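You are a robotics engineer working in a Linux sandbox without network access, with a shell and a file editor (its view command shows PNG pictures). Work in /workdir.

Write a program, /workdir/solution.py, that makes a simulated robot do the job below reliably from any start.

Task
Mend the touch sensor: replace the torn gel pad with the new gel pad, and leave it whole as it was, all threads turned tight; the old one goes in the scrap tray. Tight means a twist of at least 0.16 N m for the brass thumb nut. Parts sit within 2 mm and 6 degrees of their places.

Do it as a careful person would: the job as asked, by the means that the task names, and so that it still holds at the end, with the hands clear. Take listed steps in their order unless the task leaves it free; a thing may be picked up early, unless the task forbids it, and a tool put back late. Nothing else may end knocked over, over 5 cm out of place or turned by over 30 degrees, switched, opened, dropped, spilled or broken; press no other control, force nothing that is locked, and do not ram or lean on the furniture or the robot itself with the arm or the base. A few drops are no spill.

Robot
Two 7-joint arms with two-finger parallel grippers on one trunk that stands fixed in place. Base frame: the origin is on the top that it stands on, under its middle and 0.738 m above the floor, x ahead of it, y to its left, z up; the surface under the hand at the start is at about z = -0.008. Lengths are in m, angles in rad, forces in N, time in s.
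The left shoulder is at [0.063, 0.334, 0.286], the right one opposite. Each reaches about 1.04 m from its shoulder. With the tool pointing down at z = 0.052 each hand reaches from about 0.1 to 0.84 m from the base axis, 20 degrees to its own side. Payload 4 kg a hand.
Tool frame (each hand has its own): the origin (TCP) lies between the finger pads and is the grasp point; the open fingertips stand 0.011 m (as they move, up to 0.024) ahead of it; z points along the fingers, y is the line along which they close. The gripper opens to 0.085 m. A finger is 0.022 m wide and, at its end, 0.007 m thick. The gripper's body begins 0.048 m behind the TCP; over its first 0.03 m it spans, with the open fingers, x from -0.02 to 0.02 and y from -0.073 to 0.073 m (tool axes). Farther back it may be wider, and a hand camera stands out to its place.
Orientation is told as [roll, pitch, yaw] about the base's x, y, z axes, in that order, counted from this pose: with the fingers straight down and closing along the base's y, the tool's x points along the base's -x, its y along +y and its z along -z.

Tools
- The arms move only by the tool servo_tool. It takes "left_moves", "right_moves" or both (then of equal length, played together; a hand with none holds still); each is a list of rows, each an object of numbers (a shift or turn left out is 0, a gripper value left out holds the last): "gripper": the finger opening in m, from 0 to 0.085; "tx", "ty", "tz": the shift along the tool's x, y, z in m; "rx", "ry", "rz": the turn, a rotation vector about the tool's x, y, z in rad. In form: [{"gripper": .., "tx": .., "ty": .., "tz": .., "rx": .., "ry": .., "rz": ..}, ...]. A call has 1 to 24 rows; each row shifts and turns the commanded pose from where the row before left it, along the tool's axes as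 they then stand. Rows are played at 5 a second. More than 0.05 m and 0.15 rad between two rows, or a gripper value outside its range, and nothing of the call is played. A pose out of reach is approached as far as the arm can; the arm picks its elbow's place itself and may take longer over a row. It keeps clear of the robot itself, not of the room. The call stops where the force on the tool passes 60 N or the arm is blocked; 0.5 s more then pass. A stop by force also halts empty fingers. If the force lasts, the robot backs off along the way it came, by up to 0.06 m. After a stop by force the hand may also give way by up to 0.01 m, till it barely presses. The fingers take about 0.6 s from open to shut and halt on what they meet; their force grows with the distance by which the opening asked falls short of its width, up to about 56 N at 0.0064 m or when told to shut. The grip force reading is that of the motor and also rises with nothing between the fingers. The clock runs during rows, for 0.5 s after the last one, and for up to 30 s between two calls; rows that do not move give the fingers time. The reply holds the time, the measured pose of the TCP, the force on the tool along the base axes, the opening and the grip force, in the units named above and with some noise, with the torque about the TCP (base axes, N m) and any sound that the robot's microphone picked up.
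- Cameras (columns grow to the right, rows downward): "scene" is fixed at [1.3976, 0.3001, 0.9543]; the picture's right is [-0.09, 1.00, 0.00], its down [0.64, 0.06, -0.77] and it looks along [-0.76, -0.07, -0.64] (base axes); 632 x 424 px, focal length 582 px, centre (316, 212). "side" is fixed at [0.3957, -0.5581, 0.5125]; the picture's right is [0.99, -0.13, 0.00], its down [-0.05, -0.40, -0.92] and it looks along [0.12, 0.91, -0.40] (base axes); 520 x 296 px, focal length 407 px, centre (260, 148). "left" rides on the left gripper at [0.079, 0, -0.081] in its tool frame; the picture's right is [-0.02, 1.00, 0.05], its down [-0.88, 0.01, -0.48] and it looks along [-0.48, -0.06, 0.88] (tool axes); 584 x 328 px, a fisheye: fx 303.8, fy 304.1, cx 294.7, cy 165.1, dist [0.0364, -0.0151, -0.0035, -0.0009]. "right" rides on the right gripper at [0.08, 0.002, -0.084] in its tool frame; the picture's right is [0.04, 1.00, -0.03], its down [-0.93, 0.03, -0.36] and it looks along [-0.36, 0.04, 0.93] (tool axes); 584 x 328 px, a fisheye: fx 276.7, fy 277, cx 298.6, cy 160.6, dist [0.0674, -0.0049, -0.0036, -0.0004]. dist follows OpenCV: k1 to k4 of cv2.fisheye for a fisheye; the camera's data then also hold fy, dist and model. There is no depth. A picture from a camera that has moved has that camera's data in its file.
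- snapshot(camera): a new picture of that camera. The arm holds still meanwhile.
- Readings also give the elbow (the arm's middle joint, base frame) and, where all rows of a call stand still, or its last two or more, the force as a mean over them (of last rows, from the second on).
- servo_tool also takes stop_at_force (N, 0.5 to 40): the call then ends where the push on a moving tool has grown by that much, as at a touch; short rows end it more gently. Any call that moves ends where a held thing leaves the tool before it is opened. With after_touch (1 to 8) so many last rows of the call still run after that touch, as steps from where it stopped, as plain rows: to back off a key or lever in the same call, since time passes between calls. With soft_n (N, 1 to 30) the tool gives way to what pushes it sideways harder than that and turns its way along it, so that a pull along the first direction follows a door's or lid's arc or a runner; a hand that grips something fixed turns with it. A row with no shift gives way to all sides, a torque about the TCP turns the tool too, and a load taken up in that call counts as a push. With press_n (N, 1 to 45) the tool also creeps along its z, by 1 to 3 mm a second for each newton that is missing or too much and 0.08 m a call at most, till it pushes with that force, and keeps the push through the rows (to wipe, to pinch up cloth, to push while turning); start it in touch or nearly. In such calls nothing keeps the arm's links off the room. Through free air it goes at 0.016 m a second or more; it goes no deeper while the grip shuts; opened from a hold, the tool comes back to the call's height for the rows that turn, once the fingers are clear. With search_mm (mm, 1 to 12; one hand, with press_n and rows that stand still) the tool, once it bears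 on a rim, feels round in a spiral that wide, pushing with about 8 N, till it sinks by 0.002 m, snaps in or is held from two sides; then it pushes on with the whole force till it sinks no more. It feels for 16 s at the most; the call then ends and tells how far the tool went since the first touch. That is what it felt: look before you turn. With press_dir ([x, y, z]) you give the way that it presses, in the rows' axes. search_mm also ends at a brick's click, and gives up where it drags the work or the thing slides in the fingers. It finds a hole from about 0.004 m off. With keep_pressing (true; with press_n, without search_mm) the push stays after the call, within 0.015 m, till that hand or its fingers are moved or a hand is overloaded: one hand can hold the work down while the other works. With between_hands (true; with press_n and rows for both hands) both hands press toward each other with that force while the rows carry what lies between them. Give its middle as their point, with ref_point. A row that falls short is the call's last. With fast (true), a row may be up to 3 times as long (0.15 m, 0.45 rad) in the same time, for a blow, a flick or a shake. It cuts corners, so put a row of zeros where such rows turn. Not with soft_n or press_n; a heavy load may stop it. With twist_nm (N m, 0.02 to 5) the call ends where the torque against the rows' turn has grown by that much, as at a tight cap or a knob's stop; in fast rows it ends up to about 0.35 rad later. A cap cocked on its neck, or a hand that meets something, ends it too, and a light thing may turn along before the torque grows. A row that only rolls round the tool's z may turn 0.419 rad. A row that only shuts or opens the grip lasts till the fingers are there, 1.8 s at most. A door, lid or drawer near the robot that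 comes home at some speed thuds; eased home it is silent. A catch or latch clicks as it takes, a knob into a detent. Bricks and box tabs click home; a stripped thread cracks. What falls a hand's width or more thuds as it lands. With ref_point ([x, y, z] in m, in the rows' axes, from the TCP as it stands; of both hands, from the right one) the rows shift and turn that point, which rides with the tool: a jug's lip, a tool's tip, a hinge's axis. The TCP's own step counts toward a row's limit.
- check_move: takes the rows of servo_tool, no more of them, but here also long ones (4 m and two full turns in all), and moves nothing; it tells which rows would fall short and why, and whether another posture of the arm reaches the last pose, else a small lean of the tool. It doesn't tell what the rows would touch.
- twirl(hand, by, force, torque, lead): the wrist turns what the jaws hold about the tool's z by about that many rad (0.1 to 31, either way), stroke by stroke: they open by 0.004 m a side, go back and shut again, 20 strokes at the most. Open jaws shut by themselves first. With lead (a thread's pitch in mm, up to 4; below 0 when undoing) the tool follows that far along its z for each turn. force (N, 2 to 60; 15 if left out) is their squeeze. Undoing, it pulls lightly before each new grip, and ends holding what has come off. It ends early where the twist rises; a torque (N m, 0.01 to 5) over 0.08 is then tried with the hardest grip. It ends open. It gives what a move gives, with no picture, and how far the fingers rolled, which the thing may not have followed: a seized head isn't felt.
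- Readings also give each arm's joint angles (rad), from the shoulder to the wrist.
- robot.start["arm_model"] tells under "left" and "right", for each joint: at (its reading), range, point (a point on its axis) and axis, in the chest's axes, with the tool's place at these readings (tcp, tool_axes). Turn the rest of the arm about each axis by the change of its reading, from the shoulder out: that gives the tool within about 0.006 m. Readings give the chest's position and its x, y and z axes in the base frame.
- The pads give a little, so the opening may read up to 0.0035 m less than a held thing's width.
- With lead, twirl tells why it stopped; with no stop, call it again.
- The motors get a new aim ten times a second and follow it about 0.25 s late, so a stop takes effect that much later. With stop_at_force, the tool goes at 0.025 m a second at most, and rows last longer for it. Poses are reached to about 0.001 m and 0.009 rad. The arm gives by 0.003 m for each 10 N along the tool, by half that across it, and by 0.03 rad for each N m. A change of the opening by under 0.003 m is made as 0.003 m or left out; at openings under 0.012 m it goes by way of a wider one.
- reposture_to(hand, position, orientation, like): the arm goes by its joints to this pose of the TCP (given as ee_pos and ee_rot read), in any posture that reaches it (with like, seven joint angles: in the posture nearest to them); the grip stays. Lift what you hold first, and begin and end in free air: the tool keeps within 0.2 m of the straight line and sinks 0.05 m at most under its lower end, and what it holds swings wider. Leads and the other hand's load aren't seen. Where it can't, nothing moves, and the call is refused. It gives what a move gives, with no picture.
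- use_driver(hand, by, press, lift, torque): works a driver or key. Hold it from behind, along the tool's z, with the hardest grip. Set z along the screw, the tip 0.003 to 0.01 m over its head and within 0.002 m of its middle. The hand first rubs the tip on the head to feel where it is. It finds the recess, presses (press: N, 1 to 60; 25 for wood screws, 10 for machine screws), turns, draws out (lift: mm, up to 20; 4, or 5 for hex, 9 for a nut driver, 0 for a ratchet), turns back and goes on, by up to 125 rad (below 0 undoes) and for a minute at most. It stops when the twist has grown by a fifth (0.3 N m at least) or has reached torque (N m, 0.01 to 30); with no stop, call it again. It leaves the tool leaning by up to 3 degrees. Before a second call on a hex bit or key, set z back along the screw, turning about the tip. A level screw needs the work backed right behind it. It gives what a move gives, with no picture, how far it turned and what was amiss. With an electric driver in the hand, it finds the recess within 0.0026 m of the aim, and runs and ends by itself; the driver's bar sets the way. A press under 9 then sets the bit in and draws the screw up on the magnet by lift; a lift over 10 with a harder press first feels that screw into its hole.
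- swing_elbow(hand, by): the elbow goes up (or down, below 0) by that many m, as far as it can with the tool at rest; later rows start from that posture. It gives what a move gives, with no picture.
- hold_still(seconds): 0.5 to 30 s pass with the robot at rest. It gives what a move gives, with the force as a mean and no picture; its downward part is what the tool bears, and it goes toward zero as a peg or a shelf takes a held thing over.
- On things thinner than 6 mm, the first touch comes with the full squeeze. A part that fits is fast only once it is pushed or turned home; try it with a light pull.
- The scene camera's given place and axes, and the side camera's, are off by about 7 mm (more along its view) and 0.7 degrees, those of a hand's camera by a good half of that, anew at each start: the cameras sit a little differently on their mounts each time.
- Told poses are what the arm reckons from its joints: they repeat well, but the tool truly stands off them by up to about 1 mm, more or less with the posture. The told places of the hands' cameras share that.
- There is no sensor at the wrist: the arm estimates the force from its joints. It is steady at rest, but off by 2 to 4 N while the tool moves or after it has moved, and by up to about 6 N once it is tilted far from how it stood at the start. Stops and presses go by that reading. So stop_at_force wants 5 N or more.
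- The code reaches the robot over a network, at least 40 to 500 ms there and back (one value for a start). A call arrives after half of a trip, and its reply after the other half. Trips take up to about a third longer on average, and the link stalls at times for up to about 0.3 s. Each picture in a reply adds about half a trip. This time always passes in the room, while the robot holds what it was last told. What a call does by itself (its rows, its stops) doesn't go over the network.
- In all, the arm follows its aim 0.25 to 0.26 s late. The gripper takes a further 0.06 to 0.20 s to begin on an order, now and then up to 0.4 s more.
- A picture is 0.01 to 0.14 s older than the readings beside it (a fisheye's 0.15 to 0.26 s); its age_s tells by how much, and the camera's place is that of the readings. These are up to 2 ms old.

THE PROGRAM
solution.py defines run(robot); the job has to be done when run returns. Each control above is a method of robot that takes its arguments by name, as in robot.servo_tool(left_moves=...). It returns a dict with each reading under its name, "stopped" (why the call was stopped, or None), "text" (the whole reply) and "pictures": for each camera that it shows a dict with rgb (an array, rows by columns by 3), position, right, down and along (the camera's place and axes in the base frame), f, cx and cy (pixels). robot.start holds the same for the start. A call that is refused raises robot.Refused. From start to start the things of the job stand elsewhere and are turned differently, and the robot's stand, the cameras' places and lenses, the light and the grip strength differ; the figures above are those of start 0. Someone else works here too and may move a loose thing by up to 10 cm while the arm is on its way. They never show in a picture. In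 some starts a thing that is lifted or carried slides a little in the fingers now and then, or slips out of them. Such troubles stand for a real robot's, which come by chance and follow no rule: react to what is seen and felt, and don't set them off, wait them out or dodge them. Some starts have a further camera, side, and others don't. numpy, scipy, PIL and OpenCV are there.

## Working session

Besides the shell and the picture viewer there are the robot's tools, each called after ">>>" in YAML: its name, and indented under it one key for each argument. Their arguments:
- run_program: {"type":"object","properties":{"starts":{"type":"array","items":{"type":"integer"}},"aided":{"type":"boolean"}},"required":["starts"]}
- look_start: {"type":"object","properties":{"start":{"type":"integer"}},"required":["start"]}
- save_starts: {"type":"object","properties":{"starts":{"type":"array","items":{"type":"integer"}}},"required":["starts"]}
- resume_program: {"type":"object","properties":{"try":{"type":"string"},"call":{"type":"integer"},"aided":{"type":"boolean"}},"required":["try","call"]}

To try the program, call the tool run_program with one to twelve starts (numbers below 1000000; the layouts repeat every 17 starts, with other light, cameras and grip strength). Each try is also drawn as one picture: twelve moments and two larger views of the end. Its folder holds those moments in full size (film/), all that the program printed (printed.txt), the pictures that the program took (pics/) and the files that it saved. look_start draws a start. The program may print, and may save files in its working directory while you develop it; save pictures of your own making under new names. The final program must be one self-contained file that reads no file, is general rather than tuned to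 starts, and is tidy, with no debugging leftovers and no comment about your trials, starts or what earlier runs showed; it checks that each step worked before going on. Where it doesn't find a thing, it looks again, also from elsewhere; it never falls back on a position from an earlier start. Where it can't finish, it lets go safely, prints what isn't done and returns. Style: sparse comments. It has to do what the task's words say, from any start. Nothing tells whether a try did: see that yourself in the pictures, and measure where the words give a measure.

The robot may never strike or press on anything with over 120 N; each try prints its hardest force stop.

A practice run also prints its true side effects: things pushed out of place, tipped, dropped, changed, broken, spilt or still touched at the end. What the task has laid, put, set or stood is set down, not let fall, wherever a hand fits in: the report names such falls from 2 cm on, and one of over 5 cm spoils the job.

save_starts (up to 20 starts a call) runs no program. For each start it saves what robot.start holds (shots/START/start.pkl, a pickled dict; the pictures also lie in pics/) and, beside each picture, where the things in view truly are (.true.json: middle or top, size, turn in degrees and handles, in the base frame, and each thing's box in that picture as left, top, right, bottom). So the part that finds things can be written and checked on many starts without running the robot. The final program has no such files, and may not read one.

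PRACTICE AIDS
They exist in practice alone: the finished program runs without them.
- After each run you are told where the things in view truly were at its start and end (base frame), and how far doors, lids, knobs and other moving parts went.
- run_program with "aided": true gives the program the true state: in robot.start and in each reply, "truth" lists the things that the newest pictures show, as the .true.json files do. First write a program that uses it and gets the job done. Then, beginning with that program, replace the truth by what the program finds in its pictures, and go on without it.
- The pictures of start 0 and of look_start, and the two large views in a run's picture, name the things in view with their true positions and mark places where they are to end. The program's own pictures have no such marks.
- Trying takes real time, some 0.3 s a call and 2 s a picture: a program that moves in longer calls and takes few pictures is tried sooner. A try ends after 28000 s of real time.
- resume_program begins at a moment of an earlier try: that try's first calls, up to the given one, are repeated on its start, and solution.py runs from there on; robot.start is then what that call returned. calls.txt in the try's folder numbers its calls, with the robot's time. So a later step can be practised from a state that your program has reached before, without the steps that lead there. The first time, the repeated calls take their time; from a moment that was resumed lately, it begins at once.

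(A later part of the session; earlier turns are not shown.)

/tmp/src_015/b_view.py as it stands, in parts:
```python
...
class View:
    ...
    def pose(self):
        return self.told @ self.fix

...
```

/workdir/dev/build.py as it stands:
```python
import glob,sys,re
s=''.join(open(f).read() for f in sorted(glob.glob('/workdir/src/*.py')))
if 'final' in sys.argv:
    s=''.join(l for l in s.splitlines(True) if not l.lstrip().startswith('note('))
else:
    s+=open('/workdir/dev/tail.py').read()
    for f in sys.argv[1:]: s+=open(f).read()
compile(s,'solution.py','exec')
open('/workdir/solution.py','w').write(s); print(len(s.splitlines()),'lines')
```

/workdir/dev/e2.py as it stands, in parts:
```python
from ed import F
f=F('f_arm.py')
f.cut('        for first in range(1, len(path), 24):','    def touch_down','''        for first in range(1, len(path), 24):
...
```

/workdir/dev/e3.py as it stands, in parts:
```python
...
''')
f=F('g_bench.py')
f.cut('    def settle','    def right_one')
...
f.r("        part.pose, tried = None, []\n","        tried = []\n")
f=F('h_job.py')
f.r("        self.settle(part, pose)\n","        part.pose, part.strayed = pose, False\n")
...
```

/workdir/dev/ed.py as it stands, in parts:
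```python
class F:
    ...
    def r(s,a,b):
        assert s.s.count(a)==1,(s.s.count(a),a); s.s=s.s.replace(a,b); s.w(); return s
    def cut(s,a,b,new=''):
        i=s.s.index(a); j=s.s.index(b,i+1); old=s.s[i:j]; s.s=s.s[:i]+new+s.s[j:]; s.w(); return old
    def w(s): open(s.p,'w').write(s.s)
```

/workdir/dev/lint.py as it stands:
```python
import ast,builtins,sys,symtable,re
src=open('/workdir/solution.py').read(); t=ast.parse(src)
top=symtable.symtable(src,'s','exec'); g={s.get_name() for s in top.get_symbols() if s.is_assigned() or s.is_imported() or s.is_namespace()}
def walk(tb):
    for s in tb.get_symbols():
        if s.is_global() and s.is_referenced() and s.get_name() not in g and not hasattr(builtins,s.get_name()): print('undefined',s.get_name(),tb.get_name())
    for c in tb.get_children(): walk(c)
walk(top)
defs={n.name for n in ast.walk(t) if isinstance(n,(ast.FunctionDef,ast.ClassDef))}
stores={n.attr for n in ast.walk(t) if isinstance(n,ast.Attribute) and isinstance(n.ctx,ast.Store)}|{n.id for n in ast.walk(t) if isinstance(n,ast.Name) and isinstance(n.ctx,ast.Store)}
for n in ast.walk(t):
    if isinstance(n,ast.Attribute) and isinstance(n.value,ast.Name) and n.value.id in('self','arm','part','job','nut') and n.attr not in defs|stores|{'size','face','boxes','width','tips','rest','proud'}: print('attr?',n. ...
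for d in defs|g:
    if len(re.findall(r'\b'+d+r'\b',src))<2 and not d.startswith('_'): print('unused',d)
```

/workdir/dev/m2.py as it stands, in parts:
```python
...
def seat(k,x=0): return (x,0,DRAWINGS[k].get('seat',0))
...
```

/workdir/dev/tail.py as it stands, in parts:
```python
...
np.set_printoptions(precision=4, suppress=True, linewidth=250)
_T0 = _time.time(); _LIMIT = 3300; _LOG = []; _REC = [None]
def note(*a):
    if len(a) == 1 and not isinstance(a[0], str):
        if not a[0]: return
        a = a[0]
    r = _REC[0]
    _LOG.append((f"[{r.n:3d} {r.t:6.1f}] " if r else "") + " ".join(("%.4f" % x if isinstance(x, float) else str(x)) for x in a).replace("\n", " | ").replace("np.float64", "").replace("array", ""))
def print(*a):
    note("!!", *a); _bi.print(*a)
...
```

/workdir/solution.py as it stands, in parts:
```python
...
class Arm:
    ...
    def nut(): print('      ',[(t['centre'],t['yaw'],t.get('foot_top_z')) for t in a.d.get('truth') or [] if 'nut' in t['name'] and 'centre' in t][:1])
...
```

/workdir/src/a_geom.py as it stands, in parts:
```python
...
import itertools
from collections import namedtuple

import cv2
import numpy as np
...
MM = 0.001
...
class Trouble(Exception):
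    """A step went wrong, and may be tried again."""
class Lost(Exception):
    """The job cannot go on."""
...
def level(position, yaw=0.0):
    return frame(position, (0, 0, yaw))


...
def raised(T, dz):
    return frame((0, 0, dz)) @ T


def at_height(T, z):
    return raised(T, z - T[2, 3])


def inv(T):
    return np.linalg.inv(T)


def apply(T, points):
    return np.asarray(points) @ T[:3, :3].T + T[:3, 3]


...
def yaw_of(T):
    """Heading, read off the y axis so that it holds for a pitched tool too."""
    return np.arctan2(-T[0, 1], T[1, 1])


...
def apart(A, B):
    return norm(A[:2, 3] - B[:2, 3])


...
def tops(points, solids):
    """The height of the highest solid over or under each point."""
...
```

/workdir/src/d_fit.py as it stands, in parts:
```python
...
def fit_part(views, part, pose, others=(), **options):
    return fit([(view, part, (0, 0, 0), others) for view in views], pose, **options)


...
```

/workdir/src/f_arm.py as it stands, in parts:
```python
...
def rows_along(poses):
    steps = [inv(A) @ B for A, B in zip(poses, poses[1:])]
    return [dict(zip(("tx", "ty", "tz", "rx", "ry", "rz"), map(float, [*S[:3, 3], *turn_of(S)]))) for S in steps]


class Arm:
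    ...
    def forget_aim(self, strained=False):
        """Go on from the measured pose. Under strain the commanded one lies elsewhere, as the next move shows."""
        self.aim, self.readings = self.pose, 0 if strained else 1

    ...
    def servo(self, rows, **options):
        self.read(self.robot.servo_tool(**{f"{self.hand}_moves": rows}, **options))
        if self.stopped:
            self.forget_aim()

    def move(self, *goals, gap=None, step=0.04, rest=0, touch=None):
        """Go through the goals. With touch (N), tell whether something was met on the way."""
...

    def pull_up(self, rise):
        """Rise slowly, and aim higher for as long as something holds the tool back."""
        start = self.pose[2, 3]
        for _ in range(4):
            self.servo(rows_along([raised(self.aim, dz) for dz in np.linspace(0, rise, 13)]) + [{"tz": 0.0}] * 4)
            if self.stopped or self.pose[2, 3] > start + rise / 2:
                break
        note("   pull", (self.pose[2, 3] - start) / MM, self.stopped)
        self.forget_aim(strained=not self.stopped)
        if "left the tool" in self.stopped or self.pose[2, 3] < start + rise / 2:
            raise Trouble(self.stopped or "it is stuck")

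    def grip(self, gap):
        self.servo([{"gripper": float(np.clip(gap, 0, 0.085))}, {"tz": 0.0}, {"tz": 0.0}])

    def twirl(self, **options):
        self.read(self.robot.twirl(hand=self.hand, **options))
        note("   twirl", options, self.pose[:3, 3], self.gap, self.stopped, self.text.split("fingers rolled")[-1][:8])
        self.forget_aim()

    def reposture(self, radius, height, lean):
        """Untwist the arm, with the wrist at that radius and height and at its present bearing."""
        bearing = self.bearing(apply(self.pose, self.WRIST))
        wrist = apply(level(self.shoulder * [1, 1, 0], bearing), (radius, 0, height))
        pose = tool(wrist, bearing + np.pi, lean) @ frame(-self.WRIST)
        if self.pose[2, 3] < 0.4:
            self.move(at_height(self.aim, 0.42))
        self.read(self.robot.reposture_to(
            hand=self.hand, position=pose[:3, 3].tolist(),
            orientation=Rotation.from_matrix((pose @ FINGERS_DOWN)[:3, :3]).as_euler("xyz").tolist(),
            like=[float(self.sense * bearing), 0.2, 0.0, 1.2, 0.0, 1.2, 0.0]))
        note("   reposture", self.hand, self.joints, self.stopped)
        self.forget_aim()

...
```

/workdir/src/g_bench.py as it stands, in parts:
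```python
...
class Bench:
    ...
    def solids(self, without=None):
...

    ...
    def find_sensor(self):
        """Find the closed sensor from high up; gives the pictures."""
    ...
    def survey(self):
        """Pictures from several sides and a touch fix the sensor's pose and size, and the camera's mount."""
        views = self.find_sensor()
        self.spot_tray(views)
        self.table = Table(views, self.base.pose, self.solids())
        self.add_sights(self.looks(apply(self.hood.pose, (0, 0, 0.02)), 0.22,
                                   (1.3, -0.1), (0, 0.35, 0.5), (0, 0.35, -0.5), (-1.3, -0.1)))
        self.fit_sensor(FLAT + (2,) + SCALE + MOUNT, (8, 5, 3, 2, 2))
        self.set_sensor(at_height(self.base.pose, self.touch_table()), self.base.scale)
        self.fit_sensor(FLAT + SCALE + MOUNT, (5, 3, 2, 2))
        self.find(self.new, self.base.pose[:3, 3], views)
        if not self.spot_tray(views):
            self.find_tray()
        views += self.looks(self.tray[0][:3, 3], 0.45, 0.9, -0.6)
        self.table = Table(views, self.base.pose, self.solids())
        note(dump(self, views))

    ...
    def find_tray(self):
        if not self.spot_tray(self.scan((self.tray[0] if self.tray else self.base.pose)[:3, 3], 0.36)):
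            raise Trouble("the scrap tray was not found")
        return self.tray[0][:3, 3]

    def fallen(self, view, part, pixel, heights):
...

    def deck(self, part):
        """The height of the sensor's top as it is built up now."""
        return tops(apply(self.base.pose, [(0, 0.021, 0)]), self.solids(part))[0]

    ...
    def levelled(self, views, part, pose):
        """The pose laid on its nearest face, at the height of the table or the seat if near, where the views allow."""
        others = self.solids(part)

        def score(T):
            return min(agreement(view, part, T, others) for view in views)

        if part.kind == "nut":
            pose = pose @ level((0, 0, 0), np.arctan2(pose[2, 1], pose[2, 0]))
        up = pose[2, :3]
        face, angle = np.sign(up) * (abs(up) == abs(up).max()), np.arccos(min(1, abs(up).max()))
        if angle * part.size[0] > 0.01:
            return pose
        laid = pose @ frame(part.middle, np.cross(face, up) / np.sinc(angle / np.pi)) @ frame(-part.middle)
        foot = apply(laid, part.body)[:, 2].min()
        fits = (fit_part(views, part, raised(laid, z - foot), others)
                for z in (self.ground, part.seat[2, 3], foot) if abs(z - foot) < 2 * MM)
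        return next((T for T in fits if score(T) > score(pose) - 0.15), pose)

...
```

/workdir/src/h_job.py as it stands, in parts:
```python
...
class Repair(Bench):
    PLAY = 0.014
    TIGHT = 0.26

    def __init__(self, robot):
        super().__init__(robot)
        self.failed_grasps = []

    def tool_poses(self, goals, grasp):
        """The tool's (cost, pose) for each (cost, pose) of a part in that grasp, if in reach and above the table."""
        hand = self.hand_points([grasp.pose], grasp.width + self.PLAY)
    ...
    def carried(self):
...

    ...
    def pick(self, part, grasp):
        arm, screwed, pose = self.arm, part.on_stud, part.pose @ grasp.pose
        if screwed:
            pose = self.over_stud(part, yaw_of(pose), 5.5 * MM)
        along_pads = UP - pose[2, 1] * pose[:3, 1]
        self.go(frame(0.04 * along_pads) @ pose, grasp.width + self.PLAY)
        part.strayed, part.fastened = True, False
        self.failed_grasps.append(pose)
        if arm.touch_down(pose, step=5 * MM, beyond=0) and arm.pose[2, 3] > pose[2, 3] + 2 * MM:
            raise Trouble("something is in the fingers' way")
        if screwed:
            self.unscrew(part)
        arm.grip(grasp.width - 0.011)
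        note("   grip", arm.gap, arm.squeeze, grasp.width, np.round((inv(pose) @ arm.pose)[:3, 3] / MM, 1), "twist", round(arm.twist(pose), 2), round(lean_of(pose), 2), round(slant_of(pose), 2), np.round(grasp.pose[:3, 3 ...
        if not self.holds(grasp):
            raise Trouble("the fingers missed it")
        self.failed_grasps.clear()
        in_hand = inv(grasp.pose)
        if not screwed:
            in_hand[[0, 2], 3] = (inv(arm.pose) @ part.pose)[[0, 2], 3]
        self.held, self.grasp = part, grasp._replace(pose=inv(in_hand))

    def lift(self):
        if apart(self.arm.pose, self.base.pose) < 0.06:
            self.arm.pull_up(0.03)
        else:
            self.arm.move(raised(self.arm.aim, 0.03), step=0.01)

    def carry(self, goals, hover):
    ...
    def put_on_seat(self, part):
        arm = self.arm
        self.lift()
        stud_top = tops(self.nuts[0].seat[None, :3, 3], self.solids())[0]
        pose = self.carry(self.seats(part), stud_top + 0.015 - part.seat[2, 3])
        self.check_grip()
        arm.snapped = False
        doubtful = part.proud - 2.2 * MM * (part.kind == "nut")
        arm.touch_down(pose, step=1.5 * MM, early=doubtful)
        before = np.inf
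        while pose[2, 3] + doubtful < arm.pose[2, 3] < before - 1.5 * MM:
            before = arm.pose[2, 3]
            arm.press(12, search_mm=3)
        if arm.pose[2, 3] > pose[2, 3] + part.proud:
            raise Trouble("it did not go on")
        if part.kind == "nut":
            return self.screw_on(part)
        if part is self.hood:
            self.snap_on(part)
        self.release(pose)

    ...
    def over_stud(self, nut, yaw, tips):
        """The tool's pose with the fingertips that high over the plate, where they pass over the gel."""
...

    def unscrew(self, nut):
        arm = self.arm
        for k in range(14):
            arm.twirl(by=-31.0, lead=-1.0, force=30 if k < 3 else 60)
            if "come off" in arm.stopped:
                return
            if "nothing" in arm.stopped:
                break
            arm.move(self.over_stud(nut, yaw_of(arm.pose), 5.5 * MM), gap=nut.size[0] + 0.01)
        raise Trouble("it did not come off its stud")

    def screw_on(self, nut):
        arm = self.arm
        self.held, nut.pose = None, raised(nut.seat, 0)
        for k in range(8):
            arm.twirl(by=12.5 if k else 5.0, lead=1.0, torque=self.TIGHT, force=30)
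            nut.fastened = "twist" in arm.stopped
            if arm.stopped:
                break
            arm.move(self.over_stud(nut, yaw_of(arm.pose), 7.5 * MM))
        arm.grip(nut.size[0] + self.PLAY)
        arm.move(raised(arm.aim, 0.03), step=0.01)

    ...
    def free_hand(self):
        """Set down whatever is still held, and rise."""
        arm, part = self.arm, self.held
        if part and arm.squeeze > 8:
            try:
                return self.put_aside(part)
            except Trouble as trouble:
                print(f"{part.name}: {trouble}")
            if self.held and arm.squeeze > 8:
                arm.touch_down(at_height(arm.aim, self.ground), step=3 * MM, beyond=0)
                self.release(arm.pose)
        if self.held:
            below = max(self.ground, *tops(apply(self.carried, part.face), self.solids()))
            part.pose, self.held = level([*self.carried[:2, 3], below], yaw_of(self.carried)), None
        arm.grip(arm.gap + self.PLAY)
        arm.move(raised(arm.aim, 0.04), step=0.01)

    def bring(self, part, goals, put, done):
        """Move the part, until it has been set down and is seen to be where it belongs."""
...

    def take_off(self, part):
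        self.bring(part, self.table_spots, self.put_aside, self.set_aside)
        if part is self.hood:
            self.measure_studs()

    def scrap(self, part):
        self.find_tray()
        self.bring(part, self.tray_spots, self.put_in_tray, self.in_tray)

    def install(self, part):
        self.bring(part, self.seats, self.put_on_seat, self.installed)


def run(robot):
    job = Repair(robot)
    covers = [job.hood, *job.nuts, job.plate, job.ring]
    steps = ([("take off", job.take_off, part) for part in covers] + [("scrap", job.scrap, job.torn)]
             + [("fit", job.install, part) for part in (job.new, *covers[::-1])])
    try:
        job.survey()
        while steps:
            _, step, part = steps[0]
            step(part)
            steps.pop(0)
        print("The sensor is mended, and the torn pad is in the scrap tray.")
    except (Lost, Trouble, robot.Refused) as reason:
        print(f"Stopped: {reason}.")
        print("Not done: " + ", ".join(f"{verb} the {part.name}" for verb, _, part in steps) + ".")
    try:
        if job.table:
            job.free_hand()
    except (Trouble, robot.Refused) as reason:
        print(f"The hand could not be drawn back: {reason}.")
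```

>>> resume_program:
  try: "016_start129"
  call: 101
  aided: true

```text
start 129: the program ran to its end; ended at 447 s after 10 calls; force stops 0; side effects: ts nut1 is still touched; picture: runs/017_start129/film.png
truly, at the start (base frame, m): new gel pad middle [0.527, 0.596, 0.008], turned 78.0 degrees; dust hood middle [0.575, 0.415, 0.083], turned 52.0 degrees; scrap tray top [0.433, 0.23, -0.001], turned 55.0 degrees; leaflet middle [0.344, 0.618, 0.137], turned 61.0 degrees; scrap tray middle [0.433, 0.23, 0.009], turned 55.0 degrees
truly, at the end (base frame, m): new gel pad middle [0.527, 0.596, 0.008], turned 78.0 degrees; light ring middle [0.575, 0.415, 0.061], turned 52.0 degrees; clamp plate middle [0.575, 0.415, 0.07], turned 52.0 degrees; brass thumb nut middle [0.549, 0.382, 0.096], turned -109.0 degrees; brass thumb nut middle [0.602, 0.449, 0.084], turned 0.0 degrees; dust hood middle [0.665, 0.325, 0.032], turned 52.0 degrees; torn gel pad middle [0.575, 0.415, 0.065], turned 52.0 degrees; scrap tray top [0.433, 0.23, -0.001], turned 55.0 degrees; scrap tray middle [0.433, 0.23, 0.009], turned 55.0 degrees; leaflet middle [0.344, 0.618, 0.137], turned 61.0 degrees
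start t 429.6 [0.5485 0.3809 0.1048] [0.002, 0.0, -2.077] F [-2.2  0.2  0.6] M [-0.04, -0.27, -0.07] gap 0.0333 0.1 q7 -0.77 ['fingers rolled: -3.7', 'strokes: 5', 'stopped: it turns too hard, or the strokes slip, at about 1.28 N m']
snap s
grip t 431.6 [0.5485 0.3809 0.1048] [0.0, 0.0, -2.077] F [-2.1  0.2  0.7] M [-0.03, -0.26, -0.09] gap 0.023 79.3 q7 -0.768 []
       [([0.549, 0.382, 0.089], -110.0, [0.08, 0.097])]
pull t 434.1 [0.549  0.3807 0.1078] [0.004, 0.002, -2.077] F [-2.3 -0.2  0.8] M [0.02, -0.34, -0.05] gap 0.023 79.6 q7 -0.77 []
       [([0.55, 0.382, 0.092], -109.0, [0.083, 0.1])]
pull t 436.5 [0.5486 0.3808 0.1062] [0.0, 0.0, -2.077] F [-1.7 -1.7  1.7] M [0.24, -0.28, -0.12] gap 0.023 80.2 q7 -0.77 []
       [([0.549, 0.382, 0.09], -109.0, [0.082, 0.098])]
pull t 438.2 [0.5484 0.3809 0.1076] [0.002, 0.0, -2.077] F [-2.  -1.4  1.4] M [0.16, -0.39, -0.09] gap 0.023 80.0 q7 -0.77 []
       [([0.549, 0.382, 0.091], -109.0, [0.083, 0.1])]
pull t 439.9 [0.5486 0.381  0.1084] [0.002, 0.0, -2.077] F [-1.5 -1.9  1.2] M [0.23, -0.29, -0.07] gap 0.023 79.9 q7 -0.771 []
       [([0.549, 0.382, 0.092], -109.0, [0.084, 0.1])]
pull t 441.6 [0.5484 0.3809 0.11  ] [0.002, 0.0, -2.077] F [-1.5 -0.8  1.1] M [0.05, -0.27, -0.09] gap 0.023 79.6 q7 -0.771 []
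       [([0.549, 0.382, 0.094], -109.0, [0.086, 0.102])]
pull t 443.3 [0.5484 0.3808 0.1109] [0.002, 0.0, -2.077] F [-2.  -1.4  1.5] M [0.1, -0.34, -0.1] gap 0.023 79.4 q7 -0.771 []
       [([0.549, 0.382, 0.095], -109.0, [0.087, 0.103])]
pull t 445.0 [0.5484 0.3808 0.1117] [0.002, 0.0, -2.077] F [-1.5 -0.7  1.6] M [0.04, -0.25, -0.11] gap 0.023 79.8 q7 -0.773 []
       [([0.549, 0.382, 0.095], -109.0, [0.087, 0.104])]
pull t 446.7 [0.5484 0.3808 0.1124] [0.002, 0.0, -2.077] F [-1.3 -0.7  1.5] M [0.01, -0.14, -0.05] gap 0.023 79.6 q7 -0.773 []
       [([0.549, 0.382, 0.096], -109.0, [0.088, 0.104])]
```

```bash
cd /workdir; cat > /tmp/e.py <<'EOF'
import sys; sys.path.insert(0,'/workdir/dev')
from ed import F
a=F('a_geom.py')
a.r('from collections import namedtuple\n','from collections import namedtuple\nfrom contextlib import suppress\n')
f=F('f_arm.py')
f.cut('    def pull_up(self, rise):','    def grip(self','''    def pull_up(self, rise, tries):
        """Rise slowly, and aim higher while something holds the tool back; tells whether it got away."""
        enough = self.pose[2, 3] + 0.6 * rise
        for _ in range(tries):
            self.servo(rows_along([raised(self.aim, dz) for dz in np.linspace(0, rise, 13)]) + [{"tz": 0.0}] * 4)
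            if self.stopped or self.pose[2, 3] > enough:
                break
        note("   pull", (self.pose[2, 3] - enough + 0.6 * rise) / MM, self.stopped, self.text.split(self.hand + "_contact_force")[1][:24])
        self.forget_aim(strained=not self.stopped)
        if "left the tool" in self.stopped:
            raise Trouble(self.stopped)
        return self.pose[2, 3] > enough

''')
f.r('''            self.move(at_height(self.aim, 0.42))
''','''            with suppress(Trouble):
                self.move(at_height(self.aim, 0.42))
''')
j=F('h_job.py')
j.r('''        if apart(self.arm.pose, self.base.pose) < 0.06:
            self.arm.pull_up(0.03)
        else:
            self.arm.move(raised(self.arm.aim, 0.03), step=0.01)
''','''        if apart(self.arm.pose, self.base.pose) > 0.06:
            self.arm.move(raised(self.arm.aim, 0.03), step=0.01)
        elif not self.arm.pull_up(0.03, tries=4):
            raise Trouble("it is stuck")
''')
j.cut('    def unscrew(self, nut):','    def screw_on','''    def unscrew(self, nut):
        arm = self.arm
        for k in range(8):
            arm.twirl(by=-31.0, lead=-1.0, force=30 if k < 4 else 60)
            if "come off" in arm.stopped:
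                return
            if "nothing" in arm.stopped:
                break
            if k or arm.stopped:
                # At the end of its thread the nut may want a firmer pull than the twirl gives.
                arm.grip(nut.size[0] - self.BITE)
                if arm.pull_up(4 * MM, tries=1):
                    return
                arm.grip(nut.size[0] + 0.01)
                arm.forget_aim(strained=True)
            arm.move(self.over_stud(nut, yaw_of(arm.pose), 5.5 * MM))
        raise Trouble("it did not come off its stud")

''')
j.r('''    PLAY = 0.014
''','''    PLAY, BITE = 0.014, 0.011
''')
j.r('arm.grip(grasp.width - 0.011)','arm.grip(grasp.width - self.BITE)')
j.r('return self.screw_on(part)','return self.screw_on(part, pose)')
j.r('''    def screw_on(self, nut):
        arm = self.arm
        self.held, nut.pose = None, raised(nut.seat, 0)''','''    def screw_on(self, nut, pose):
        arm = self.arm
        self.held, nut.pose = None, pose @ inv(self.grasp.pose)''')
j.s=j.s[:j.s.index('    def take_off(self, part):')]+'''    def take_off(self, part):
        self.bring(part, self.table_spots, self.put_aside, self.set_aside)

    def scrap(self, part):
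        self.find_tray()
        self.bring(part, self.tray_spots, self.put_in_tray, self.in_tray)

    def install(self, part):
        self.bring(part, self.seats, self.put_on_seat, self.installed)

    def steps(self):
        clamp = [*self.nuts, self.plate, self.ring]
        yield "find the sensor, the new pad and the tray", self.survey
        yield "take off the dust hood", self.take_off, self.hood
        yield "find the studs", self.measure_studs
        for part in clamp:
            yield f"take off the {part.name}", self.take_off, part
        yield "put the torn gel pad in the scrap tray", self.scrap, self.torn
        for part in (self.new, *clamp[::-1], self.hood):
            yield f"fit the {part.name}", self.install, part

    def persist(self, name, step, *parts):
        for _ in range(3):
            try:
                return step(*parts)
            except (Trouble, self.robot.Refused) as trouble:
                print(f"Trying to {name}: {trouble}")
                self.free_hand()
        raise Lost(f"it was not possible to {name}")


def run(robot):
    job = Repair(robot)
    steps = list(job.steps())
    try:
        while steps:
            job.persist(*steps[0])
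            steps.pop(0)
        print("The sensor is mended, and the torn pad is in the scrap tray.")
    except (Lost, Trouble, robot.Refused) as reason:
        print(f"Stopped: {reason}. Not done: {'; '.join(step[0] for step in steps)}.")
    try:
        job.free_hand()
    except (Trouble, robot.Refused) as reason:
        print(f"The hand could not be drawn back: {reason}.")
'''
j.w()
j.r('''        arm, part = self.arm, self.held
        if part and arm.squeeze > 8:''','''        arm, part = self.arm, self.held
        if not self.table:
            return
        if part and arm.squeeze > 8:''')
g=F('g_bench.py')
g.r('''        views = self.find_sensor()
''','''        self.table = self.tray = None
        views = self.find_sensor()
''')
g.r('''        fits = (fit_part(views, part, raised(laid, z - foot), others)
                for z in (self.ground, part.seat[2, 3], foot) if abs(z - foot) < 2 * MM)''','''        heights = (part.seat[2, 3], 2 * MM), (self.support(part, laid), 4 * MM), (foot, MM)
        fits = (fit_part(views, part, raised(laid, z - foot), others) for z, slack in heights if abs(z - foot) < slack)''')
g.r('at the height of the table or the seat if near, where','at the height of its seat or support if near, where')
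g.r('''    def deck(self, part):''','''    def support(self, part, pose):
        return max(self.ground, *tops(apply(pose, part.face), self.solids(part)))

    def deck(self, part):''')
g.r('''            raise Trouble("the scrap tray was not found")
        return self.tray[0][:3, 3]
''','''            raise Trouble("the scrap tray was not found")
''')
j.r('''            below = max(self.ground, *tops(apply(self.carried, part.face), self.solids()))
            part.pose, self.held = level([*self.carried[:2, 3], below], yaw_of(self.carried)), None
''','''            pose, self.held = self.carried, None
            part.pose = level([*pose[:2, 3], self.support(part, pose)], yaw_of(pose))
''')
EOF
python3 /tmp/e.py; python3 dev/build.py && python3 dev/lint.py; grep -n "find_tray" src/*; sed -i 's/_LIMIT = 3300/_LIMIT = 2600/' dev/tail.py; python3 dev/build.py; cat dev/stats.py
```

```text
1624 lines
src/g_bench.py:194:            self.find_tray()
src/g_bench.py:246:    def find_tray(self):
src/h_job.py:164:            self.find_tray()
src/h_job.py:302:        self.find_tray()
1624 lines
import sys,glob,re
pat=sys.argv[1]; want=sys.argv[2]
for d in sorted(glob.glob(f'/workdir/runs/{pat}_start*'),key=lambda s:int(s.split('start')[1])):
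    cur=None; out={}
    for l in open(d+'/log.txt'):
        b=l[l.index(']')+1:].strip()
        if b.startswith('=== bring'): cur=b[10:]; out.setdefault(cur,[]); continue
        if cur is None: continue
        num=re.findall(r'-?\d+\.?\d*',b)
        if b.startswith('touch at'): out[cur].append('t%.1f'%float(num[0]))
        elif b.startswith('in hand'): out[cur].append('h(%s %.1f %.1f)'%(max(map(float,num[:3])),float(num[3]),float(num[4])))
        elif b.startswith('press'): out[cur].append('P'+num[0]+('!' if 'sank' in b else ''))
        elif b.startswith('twirl'): out[cur].append('w%.0f'%float(re.findall(r': (-?\d+\.?\d*)',b)[-1])+('T' if 'twist' in b else 'O' if 'come off' in b else ''))
        elif b.startswith('inspect'): out[cur].append('i(%s %s %s %s)'%(max(map(float,num[:3])),*num[6:9]))
        elif b.startswith('HEARD'): out[cur].append(b.split(':')[1].strip()[:5])
        elif b.startswith('pull'): out[cur].append('up%.0f'%float(num[0]))
        elif b.startswith('!!') and 'mended' not in b: out[cur].append('!!'+b.split(':')[-1][:22])
    for k,v in out.items():
        if re.search(want,k): print(d.split('start')[1],k[:12],' '.join(v))
```

```bash
cd /workdir; python3 dev/build.py && python3 dev/lint.py; ls runs | tail -3; sed -n 195,260p src/h_job.py; rm -rf /tmp/src_018; cp -r src /tmp/src_018
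```

```text
1624 lines
016_start134
016_start135
017_start129
        if arm.pose[2, 3] > pose[2, 3] + part.proud:
            raise Trouble("it did not go on")
        if part.kind == "nut":
            return self.screw_on(part, pose)
        if part is self.hood:
            self.snap_on(part)
        self.release(pose)

    def snap_on(self, hood):
        arm = self.arm
        for force in (20, 34, 45):
            arm.press(force)
            if arm.snapped:
                break
        else:
            arm.servo([{"tz": 0.5 * MM}] * 5 + [{"tz": 0.0}] * 3)
        arm.press(3)
        hood.fastened = arm.snapped

    # ------------------------------------------------------------ the nuts

    def over_stud(self, nut, yaw, tips):
        """The tool's pose with the fingertips that high over the plate, where they pass over the gel."""
        return tool(nut.seat[:3, 3] + UP * (tips + tip_reach(nut.size[0])), yaw)

    def unscrew(self, nut):
        arm = self.arm
        for k in range(8):
            arm.twirl(by=-31.0, lead=-1.0, force=30 if k < 4 else 60)
            if "come off" in arm.stopped:
                return
            if "nothing" in arm.stopped:
                break
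            if k or arm.stopped:
                # At the end of its thread the nut may want a firmer pull than the twirl gives.
                arm.grip(nut.size[0] - self.BITE)
                if arm.pull_up(4 * MM, tries=1):
                    return
                arm.grip(nut.size[0] + 0.01)
                arm.forget_aim(strained=True)
            arm.move(self.over_stud(nut, yaw_of(arm.pose), 5.5 * MM))
        raise Trouble("it did not come off its stud")

    def screw_on(self, nut, pose):
        arm = self.arm
        self.held, nut.pose = None, pose @ inv(self.grasp.pose)
        for k in range(8):
            arm.twirl(by=12.5 if k else 5.0, lead=1.0, torque=self.TIGHT, force=30)
            nut.fastened = "twist" in arm.stopped
            if arm.stopped:
                break
            arm.move(self.over_stud(nut, yaw_of(arm.pose), 7.5 * MM))
        arm.grip(nut.size[0] + self.PLAY)
        arm.move(raised(arm.aim, 0.03), step=0.01)

    # ------------------------------------------------------------ the steps

    def free_hand(self):
        """Set down whatever is still held, and rise."""
        arm, part = self.arm, self.held
        if not self.table:
            return
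        if part and arm.squeeze > 8:
            try:
                return self.put_aside(part)
            except Trouble as trouble:
```

>>> run_program:
  starts: [129,130,131,132,136,137,138,139,140,141,142,143]
  aided: true

```text
start 129: the program ran to its end; ended at 1263 s after 334 calls; force stops 0; side effects: none; picture: runs/018_start129/film.png
truly, at the start (base frame, m): new gel pad middle [0.527, 0.596, 0.008], turned 78.0 degrees; dust hood middle [0.575, 0.415, 0.083], turned 52.0 degrees; scrap tray top [0.433, 0.23, -0.001], turned 55.0 degrees; leaflet middle [0.344, 0.618, 0.137], turned 61.0 degrees; scrap tray middle [0.433, 0.23, 0.009], turned 55.0 degrees
truly, at the end (base frame, m): new gel pad middle [0.576, 0.416, 0.065], turned 52.0 degrees; dust hood middle [0.575, 0.415, 0.083], turned 52.0 degrees; torn gel pad middle [0.433, 0.23, 0.012], turned -6.0 degrees; scrap tray top [0.433, 0.23, -0.001], turned 55.0 degrees; scrap tray middle [0.433, 0.23, 0.009], turned 55.0 degrees; leaflet middle [0.344, 0.618, 0.137], turned 61.0 degrees
The sensor is mended, and the torn pad is in the scrap tray.
wall 1301

start 130: the program ran to its end; ended at 1386 s after 786 calls; force stops 0; side effects: none; picture: runs/018_start130/film.png
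truly, at the start (base frame, m): new gel pad middle [0.274, -0.577, 0.01], turned 60.0 degrees; dust hood middle [0.336, -0.449, 0.076], turned -46.0 degrees; scrap tray top [0.196, -0.259, 0.002], turned -70.0 degrees; leaflet middle [0.546, -0.274, 0.124], turned -56.0 degrees
truly, at the end (base frame, m): new gel pad middle [0.274, -0.577, 0.01], turned 60.0 degrees; light ring middle [0.381, -0.329, 0.003], turned -46.0 degrees; clamp plate middle [0.306, -0.045, 0.002], turned 44.0 degrees; brass thumb nut middle [0.441, -0.405, 0.006], turned 152.0 degrees; dust hood middle [0.456, -0.569, 0.031], turned -46.0 degrees; torn gel pad middle [0.218, 0.003, 0.01], turned 44.0 degrees; scrap tray top [0.196, -0.259, 0.002], turned -70.0 degrees; scrap tray middle [0.196, -0.259, 0.012], turned -70.0 degrees; leaflet middle [0.546, -0.274, 0.124], turned -56.0 degrees
torn gel pad: the tray is not under it
torn gel pad: the tray is not under it
torn gel pad: the tray is not under it
torn gel pad: the tray is not under it
torn gel pad: the tray is not under it
torn gel pad: the tray is not under it
torn gel pad: the tray is not under it
torn gel pad: the tray is not under it
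torn gel pad: the tray is not under it
torn gel pad: the tray is not under it
torn gel pad: the tray is not under it
torn gel pad: the tray is not under it
torn gel pad: the tray is not under it
torn gel pad: the tray is not under it
Stopped: the torn gel pad could not be brought to its place. Not done: put the torn gel pad in the scrap tray; fit the new gel pad; fit the light ring; fit the clamp plate; fit the second thumb nut; fit the first thumb nut; fit the dust hood.
wall 1566

start 131: the program ran to its end; ended at 1466 s after 358 calls; force stops 0; side effects: none; picture: runs/018_start131/film.png
truly, at the start (base frame, m): new gel pad middle [0.594, 0.458, 0.007], turned -108.0 degrees; dust hood middle [0.597, 0.287, 0.081], turned 40.0 degrees; scrap tray top [0.436, 0.18, -0.003], turned 52.0 degrees; leaflet middle [0.373, 0.511, 0.133], turned 31.0 degrees; scrap tray middle [0.436, 0.18, 0.008], turned 52.0 degrees
truly, at the end (base frame, m): new gel pad middle [0.597, 0.287, 0.064], turned -140.0 degrees; dust hood middle [0.597, 0.287, 0.081], turned 40.0 degrees; torn gel pad middle [0.437, 0.181, 0.011], turned -8.0 degrees; scrap tray top [0.436, 0.18, -0.003], turned 52.0 degrees; scrap tray middle [0.436, 0.18, 0.008], turned 52.0 degrees; leaflet middle [0.373, 0.511, 0.133], turned 31.0 degrees
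The sensor is mended, and the torn pad is in the scrap tray.
wall 1624

start 132: the program ran to its end; ended at 1208 s after 345 calls; force stops 0; side effects: none; picture: runs/018_start132/film.png
truly, at the start (base frame, m): new gel pad middle [0.71, 0.489, 0.009], turned 81.0 degrees; dust hood middle [0.609, 0.386, 0.083], turned 45.0 degrees; scrap tray top [0.54, 0.197, 0.0], turned 37.0 degrees; leaflet middle [0.328, 0.507, 0.139], turned 30.0 degrees; scrap tray middle [0.54, 0.197, 0.011], turned 37.0 degrees
truly, at the end (base frame, m): new gel pad middle [0.61, 0.386, 0.066], turned 45.0 degrees; dust hood middle [0.609, 0.386, 0.083], turned 46.0 degrees; torn gel pad middle [0.54, 0.198, 0.013], turned -23.0 degrees; scrap tray top [0.54, 0.197, 0.0], turned 37.0 degrees; scrap tray middle [0.54, 0.197, 0.011], turned 37.0 degrees; leaflet middle [0.328, 0.507, 0.139], turned 30.0 degrees
The sensor is mended, and the torn pad is in the scrap tray.
wall 1271

start 136: the program ran to its end; ended at 1509 s after 398 calls; force stops 0; side effects: none; picture: runs/018_start136/film.png
truly, at the start (base frame, m): new gel pad middle [0.598, 0.289, 0.004], turned -59.0 degrees; dust hood middle [0.498, 0.207, 0.074], turned 40.0 degrees; scrap tray top [0.275, 0.183, -0.004], turned 34.0 degrees; leaflet middle [0.444, 0.464, 0.121], turned 38.0 degrees; scrap tray middle [0.275, 0.183, 0.007], turned 34.0 degrees
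truly, at the end (base frame, m): new gel pad middle [0.498, 0.207, 0.057], turned 40.0 degrees; dust hood middle [0.498, 0.207, 0.074], turned 40.0 degrees; torn gel pad middle [0.274, 0.183, 0.008], turned -26.0 degrees; scrap tray top [0.275, 0.183, -0.004], turned 34.0 degrees; leaflet middle [0.444, 0.464, 0.121], turned 38.0 degrees; scrap tray middle [0.275, 0.183, 0.007], turned 34.0 degrees
clamp plate: stopped in row 15 (left hand): the held thing left the tool; the commanded pose is now the measured one
The sensor is mended, and the torn pad is in the scrap tray.
wall 1666

start 137: the program ran to its end; ended at 1139 s after 340 calls; force stops 0; side effects: none; picture: runs/018_start137/film.png
truly, at the start (base frame, m): new gel pad middle [0.652, 0.484, 0.007], turned 101.0 degrees; dust hood middle [0.554, 0.3, 0.078], turned 48.0 degrees; scrap tray top [0.421, 0.086, -0.002], turned 47.0 degrees; leaflet middle [0.385, 0.497, 0.132], turned 57.0 degrees; scrap tray middle [0.421, 0.086, 0.008], turned 47.0 degrees
truly, at the end (base frame, m): new gel pad middle [0.555, 0.3, 0.061], turned 48.0 degrees; dust hood middle [0.554, 0.3, 0.078], turned 48.0 degrees; torn gel pad middle [0.421, 0.086, 0.011], turned -43.0 degrees; scrap tray top [0.421, 0.086, -0.002], turned 47.0 degrees; leaflet middle [0.385, 0.497, 0.132], turned 57.0 degrees; scrap tray middle [0.421, 0.086, 0.008], turned 47.0 degrees
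The sensor is mended, and the torn pad is in the scrap tray.
wall 1198

start 138: the program ran to its end; ended at 694 s after 197 calls; force stops 2, the hardest at 74 N; side effects: none; picture: runs/018_start138/film.png
truly, at the start (base frame, m): new gel pad middle [0.054, 0.07, 0.01], turned -155.0 degrees; dust hood middle [0.162, -0.005, 0.079], turned 130.0 degrees; scrap tray top [0.271, -0.175, 0.001], turned 157.0 degrees; scrap tray middle [0.271, -0.175, 0.011], turned 157.0 degrees
truly, at the end (base frame, m): new gel pad middle [0.054, 0.07, 0.01], turned -155.0 degrees; light ring middle [0.162, -0.006, 0.059], turned 130.0 degrees; clamp plate middle [0.204, 0.13, 0.036], turned 132.0 degrees; brass thumb nut middle [0.132, -0.141, 0.005], turned -110.0 degrees; brass thumb nut middle [0.366, -0.094, 0.005], turned -25.0 degrees; dust hood middle [0.27, 0.089, 0.032], turned 131.0 degrees; torn gel pad middle [0.162, -0.005, 0.063], turned 130.0 degrees; scrap tray top [0.269, -0.181, 0.001], turned 154.0 degrees; scrap tray middle [0.269, -0.181, 0.011], turned 154.0 degrees; leaflet middle [-0.126, -0.12, 0.128], turned 126.0 degrees
clamp plate: stopped in row 8 (left hand): the held thing left the tool; the commanded pose is now the measured one
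clamp plate: stopped in row 5 (left hand): the force on the tool passed its limit at 74 N (the readings are from after the stop); the commanded pose is now the measured one
clamp plate: stopped in row 5 (left hand): the force on the tool passed its limit at 66 N (the readings are from after the stop); the commanded pose is now the measured one
Stopped: the clamp plate cannot be grasped where it lies. Not done: take off the clamp plate; take off the light ring; put the torn gel pad in the scrap tray; fit the new gel pad; fit the light ring; fit the clamp plate; fit the second thumb nut; fit the first thumb nut; fit the dust hood.
wall 733

start 139: the program ran to its end; ended at 1162 s after 509 calls; force stops 0; side effects: none; picture: runs/018_start139/film.png
truly, at the start (base frame, m): new gel pad middle [0.745, 0.341, 0.003], turned 66.0 degrees; dust hood middle [0.59, 0.299, 0.068], turned 41.0 degrees; scrap tray top [0.405, 0.148, -0.004], turned 48.0 degrees; leaflet middle [0.419, 0.45, 0.131], turned 41.0 degrees; scrap tray middle [0.405, 0.148, 0.007], turned 48.0 degrees
truly, at the end (base frame, m): new gel pad middle [0.745, 0.341, 0.003], turned 66.0 degrees; light ring middle [0.259, 0.044, -0.004], turned 41.0 degrees; clamp plate middle [0.664, 0.419, -0.004], turned -49.0 degrees; brass thumb nut middle [0.53, 0.119, -0.001], turned -137.0 degrees; brass thumb nut middle [0.484, 0.074, -0.001], turned 177.0 degrees; dust hood middle [0.635, 0.179, 0.024], turned 41.0 degrees; torn gel pad middle [0.405, 0.148, 0.008], turned -42.0 degrees; scrap tray top [0.405, 0.148, -0.004], turned 48.0 degrees; scrap tray middle [0.405, 0.148, 0.007], turned 48.0 degrees; leaflet middle [0.419, 0.45, 0.131], turned 41.0 degrees
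new gel pad: the fingers missed it
new gel pad: the fingers missed it
new gel pad: the fingers missed it
new gel pad: the fingers missed it
new gel pad: the fingers missed it
new gel pad: the fingers missed it
new gel pad: the fingers missed it
new gel pad: the fingers missed it
new gel pad: the fingers missed it
new gel pad: the fingers missed it
new gel pad: the fingers missed it
new gel pad: the fingers missed it
new gel pad: the fingers missed it
new gel pad: the fingers missed it
Stopped: the new gel pad could not be brought to its place. Not done: fit the new gel pad; fit the light ring; fit the clamp plate; fit the second thumb nut; fit the first thumb nut; fit the dust hood.
wall 1191

start 140: the program ran to its end; ended at 1436 s after 376 calls; force stops 0; side effects: none; picture: runs/018_start140/film.png
truly, at the start (base frame, m): new gel pad middle [0.601, 0.404, 0.004], turned 54.0 degrees; dust hood middle [0.486, 0.305, 0.068], turned 46.0 degrees; scrap tray top [0.331, 0.193, -0.004], turned 11.0 degrees; leaflet middle [0.362, 0.569, 0.131], turned 41.0 degrees; scrap tray middle [0.331, 0.193, 0.007], turned 11.0 degrees
truly, at the end (base frame, m): new gel pad middle [0.486, 0.305, 0.053], turned 46.0 degrees; dust hood middle [0.486, 0.305, 0.068], turned 46.0 degrees; torn gel pad middle [0.33, 0.193, 0.008], turned -19.0 degrees; scrap tray top [0.331, 0.193, -0.004], turned 11.0 degrees; scrap tray middle [0.331, 0.193, 0.007], turned 11.0 degrees; leaflet middle [0.362, 0.569, 0.131], turned 41.0 degrees
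second thumb nut: the fingers missed it
The sensor is mended, and the torn pad is in the scrap tray.
wall 1528

start 141: the program ran to its end; ended at 1559 s after 420 calls; force stops 0; side effects: none; picture: runs/018_start141/film.png
truly, at the start (base frame, m): new gel pad middle [0.549, 0.465, 0.006], turned 112.0 degrees; dust hood middle [0.447, 0.285, 0.076], turned 47.0 degrees; scrap tray top [0.368, 0.054, -0.002], turned 71.0 degrees; leaflet middle [0.304, 0.542, 0.135], turned 49.0 degrees; scrap tray middle [0.368, 0.054, 0.008], turned 71.0 degrees
truly, at the end (base frame, m): new gel pad middle [0.446, 0.286, 0.06], turned -133.0 degrees; dust hood middle [0.447, 0.285, 0.076], turned 47.0 degrees; torn gel pad middle [0.369, 0.053, 0.01], turned -49.0 degrees; scrap tray top [0.368, 0.054, -0.002], turned 71.0 degrees; leaflet middle [0.304, 0.542, 0.135], turned 49.0 degrees; scrap tray middle [0.368, 0.054, 0.008], turned 71.0 degrees
new gel pad: it lies badly in the fingers
new gel pad: it did not go on
The sensor is mended, and the torn pad is in the scrap tray.
wall 1624

start 142: the program ran to its end; ended at 1249 s after 336 calls; force stops 0; side effects: none; picture: runs/018_start142/film.png
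truly, at the start (base frame, m): new gel pad middle [0.672, 0.23, 0.006], turned -131.0 degrees; dust hood middle [0.541, 0.237, 0.07], turned 41.0 degrees; scrap tray top [0.397, 0.063, -0.001], turned 49.0 degrees; leaflet middle [0.4, 0.517, 0.119], turned 56.0 degrees; scrap tray middle [0.397, 0.063, 0.009], turned 49.0 degrees
truly, at the end (base frame, m): new gel pad middle [0.542, 0.237, 0.055], turned -139.0 degrees; dust hood middle [0.541, 0.237, 0.07], turned 41.0 degrees; torn gel pad middle [0.396, 0.064, 0.01], turned -41.0 degrees; scrap tray top [0.397, 0.063, -0.001], turned 49.0 degrees; scrap tray middle [0.397, 0.063, 0.009], turned 49.0 degrees; leaflet middle [0.4, 0.517, 0.119], turned 56.0 degrees
The sensor is mended, and the torn pad is in the scrap tray.
wall 1294

start 143: the program ran to its end; ended at 1517 s after 355 calls; force stops 0; side effects: none; picture: runs/018_start143/film.png
truly, at the start (base frame, m): new gel pad middle [0.622, 0.4, 0.01], turned 143.0 degrees; dust hood middle [0.52, 0.268, 0.083], turned 52.0 degrees; scrap tray top [0.458, 0.053, 0.001], turned 71.0 degrees; leaflet middle [0.387, 0.527, 0.137], turned 61.0 degrees; scrap tray middle [0.458, 0.053, 0.011], turned 71.0 degrees
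truly, at the end (base frame, m): new gel pad middle [0.52, 0.267, 0.066], turned -128.0 degrees; dust hood middle [0.52, 0.268, 0.083], turned 51.0 degrees; torn gel pad middle [0.457, 0.053, 0.014], turned -49.0 degrees; scrap tray top [0.458, 0.053, 0.001], turned 71.0 degrees; scrap tray middle [0.458, 0.053, 0.011], turned 71.0 degrees; leaflet middle [0.387, 0.527, 0.137], turned 61.0 degrees
The sensor is mended, and the torn pad is in the scrap tray.
wall 1547
```

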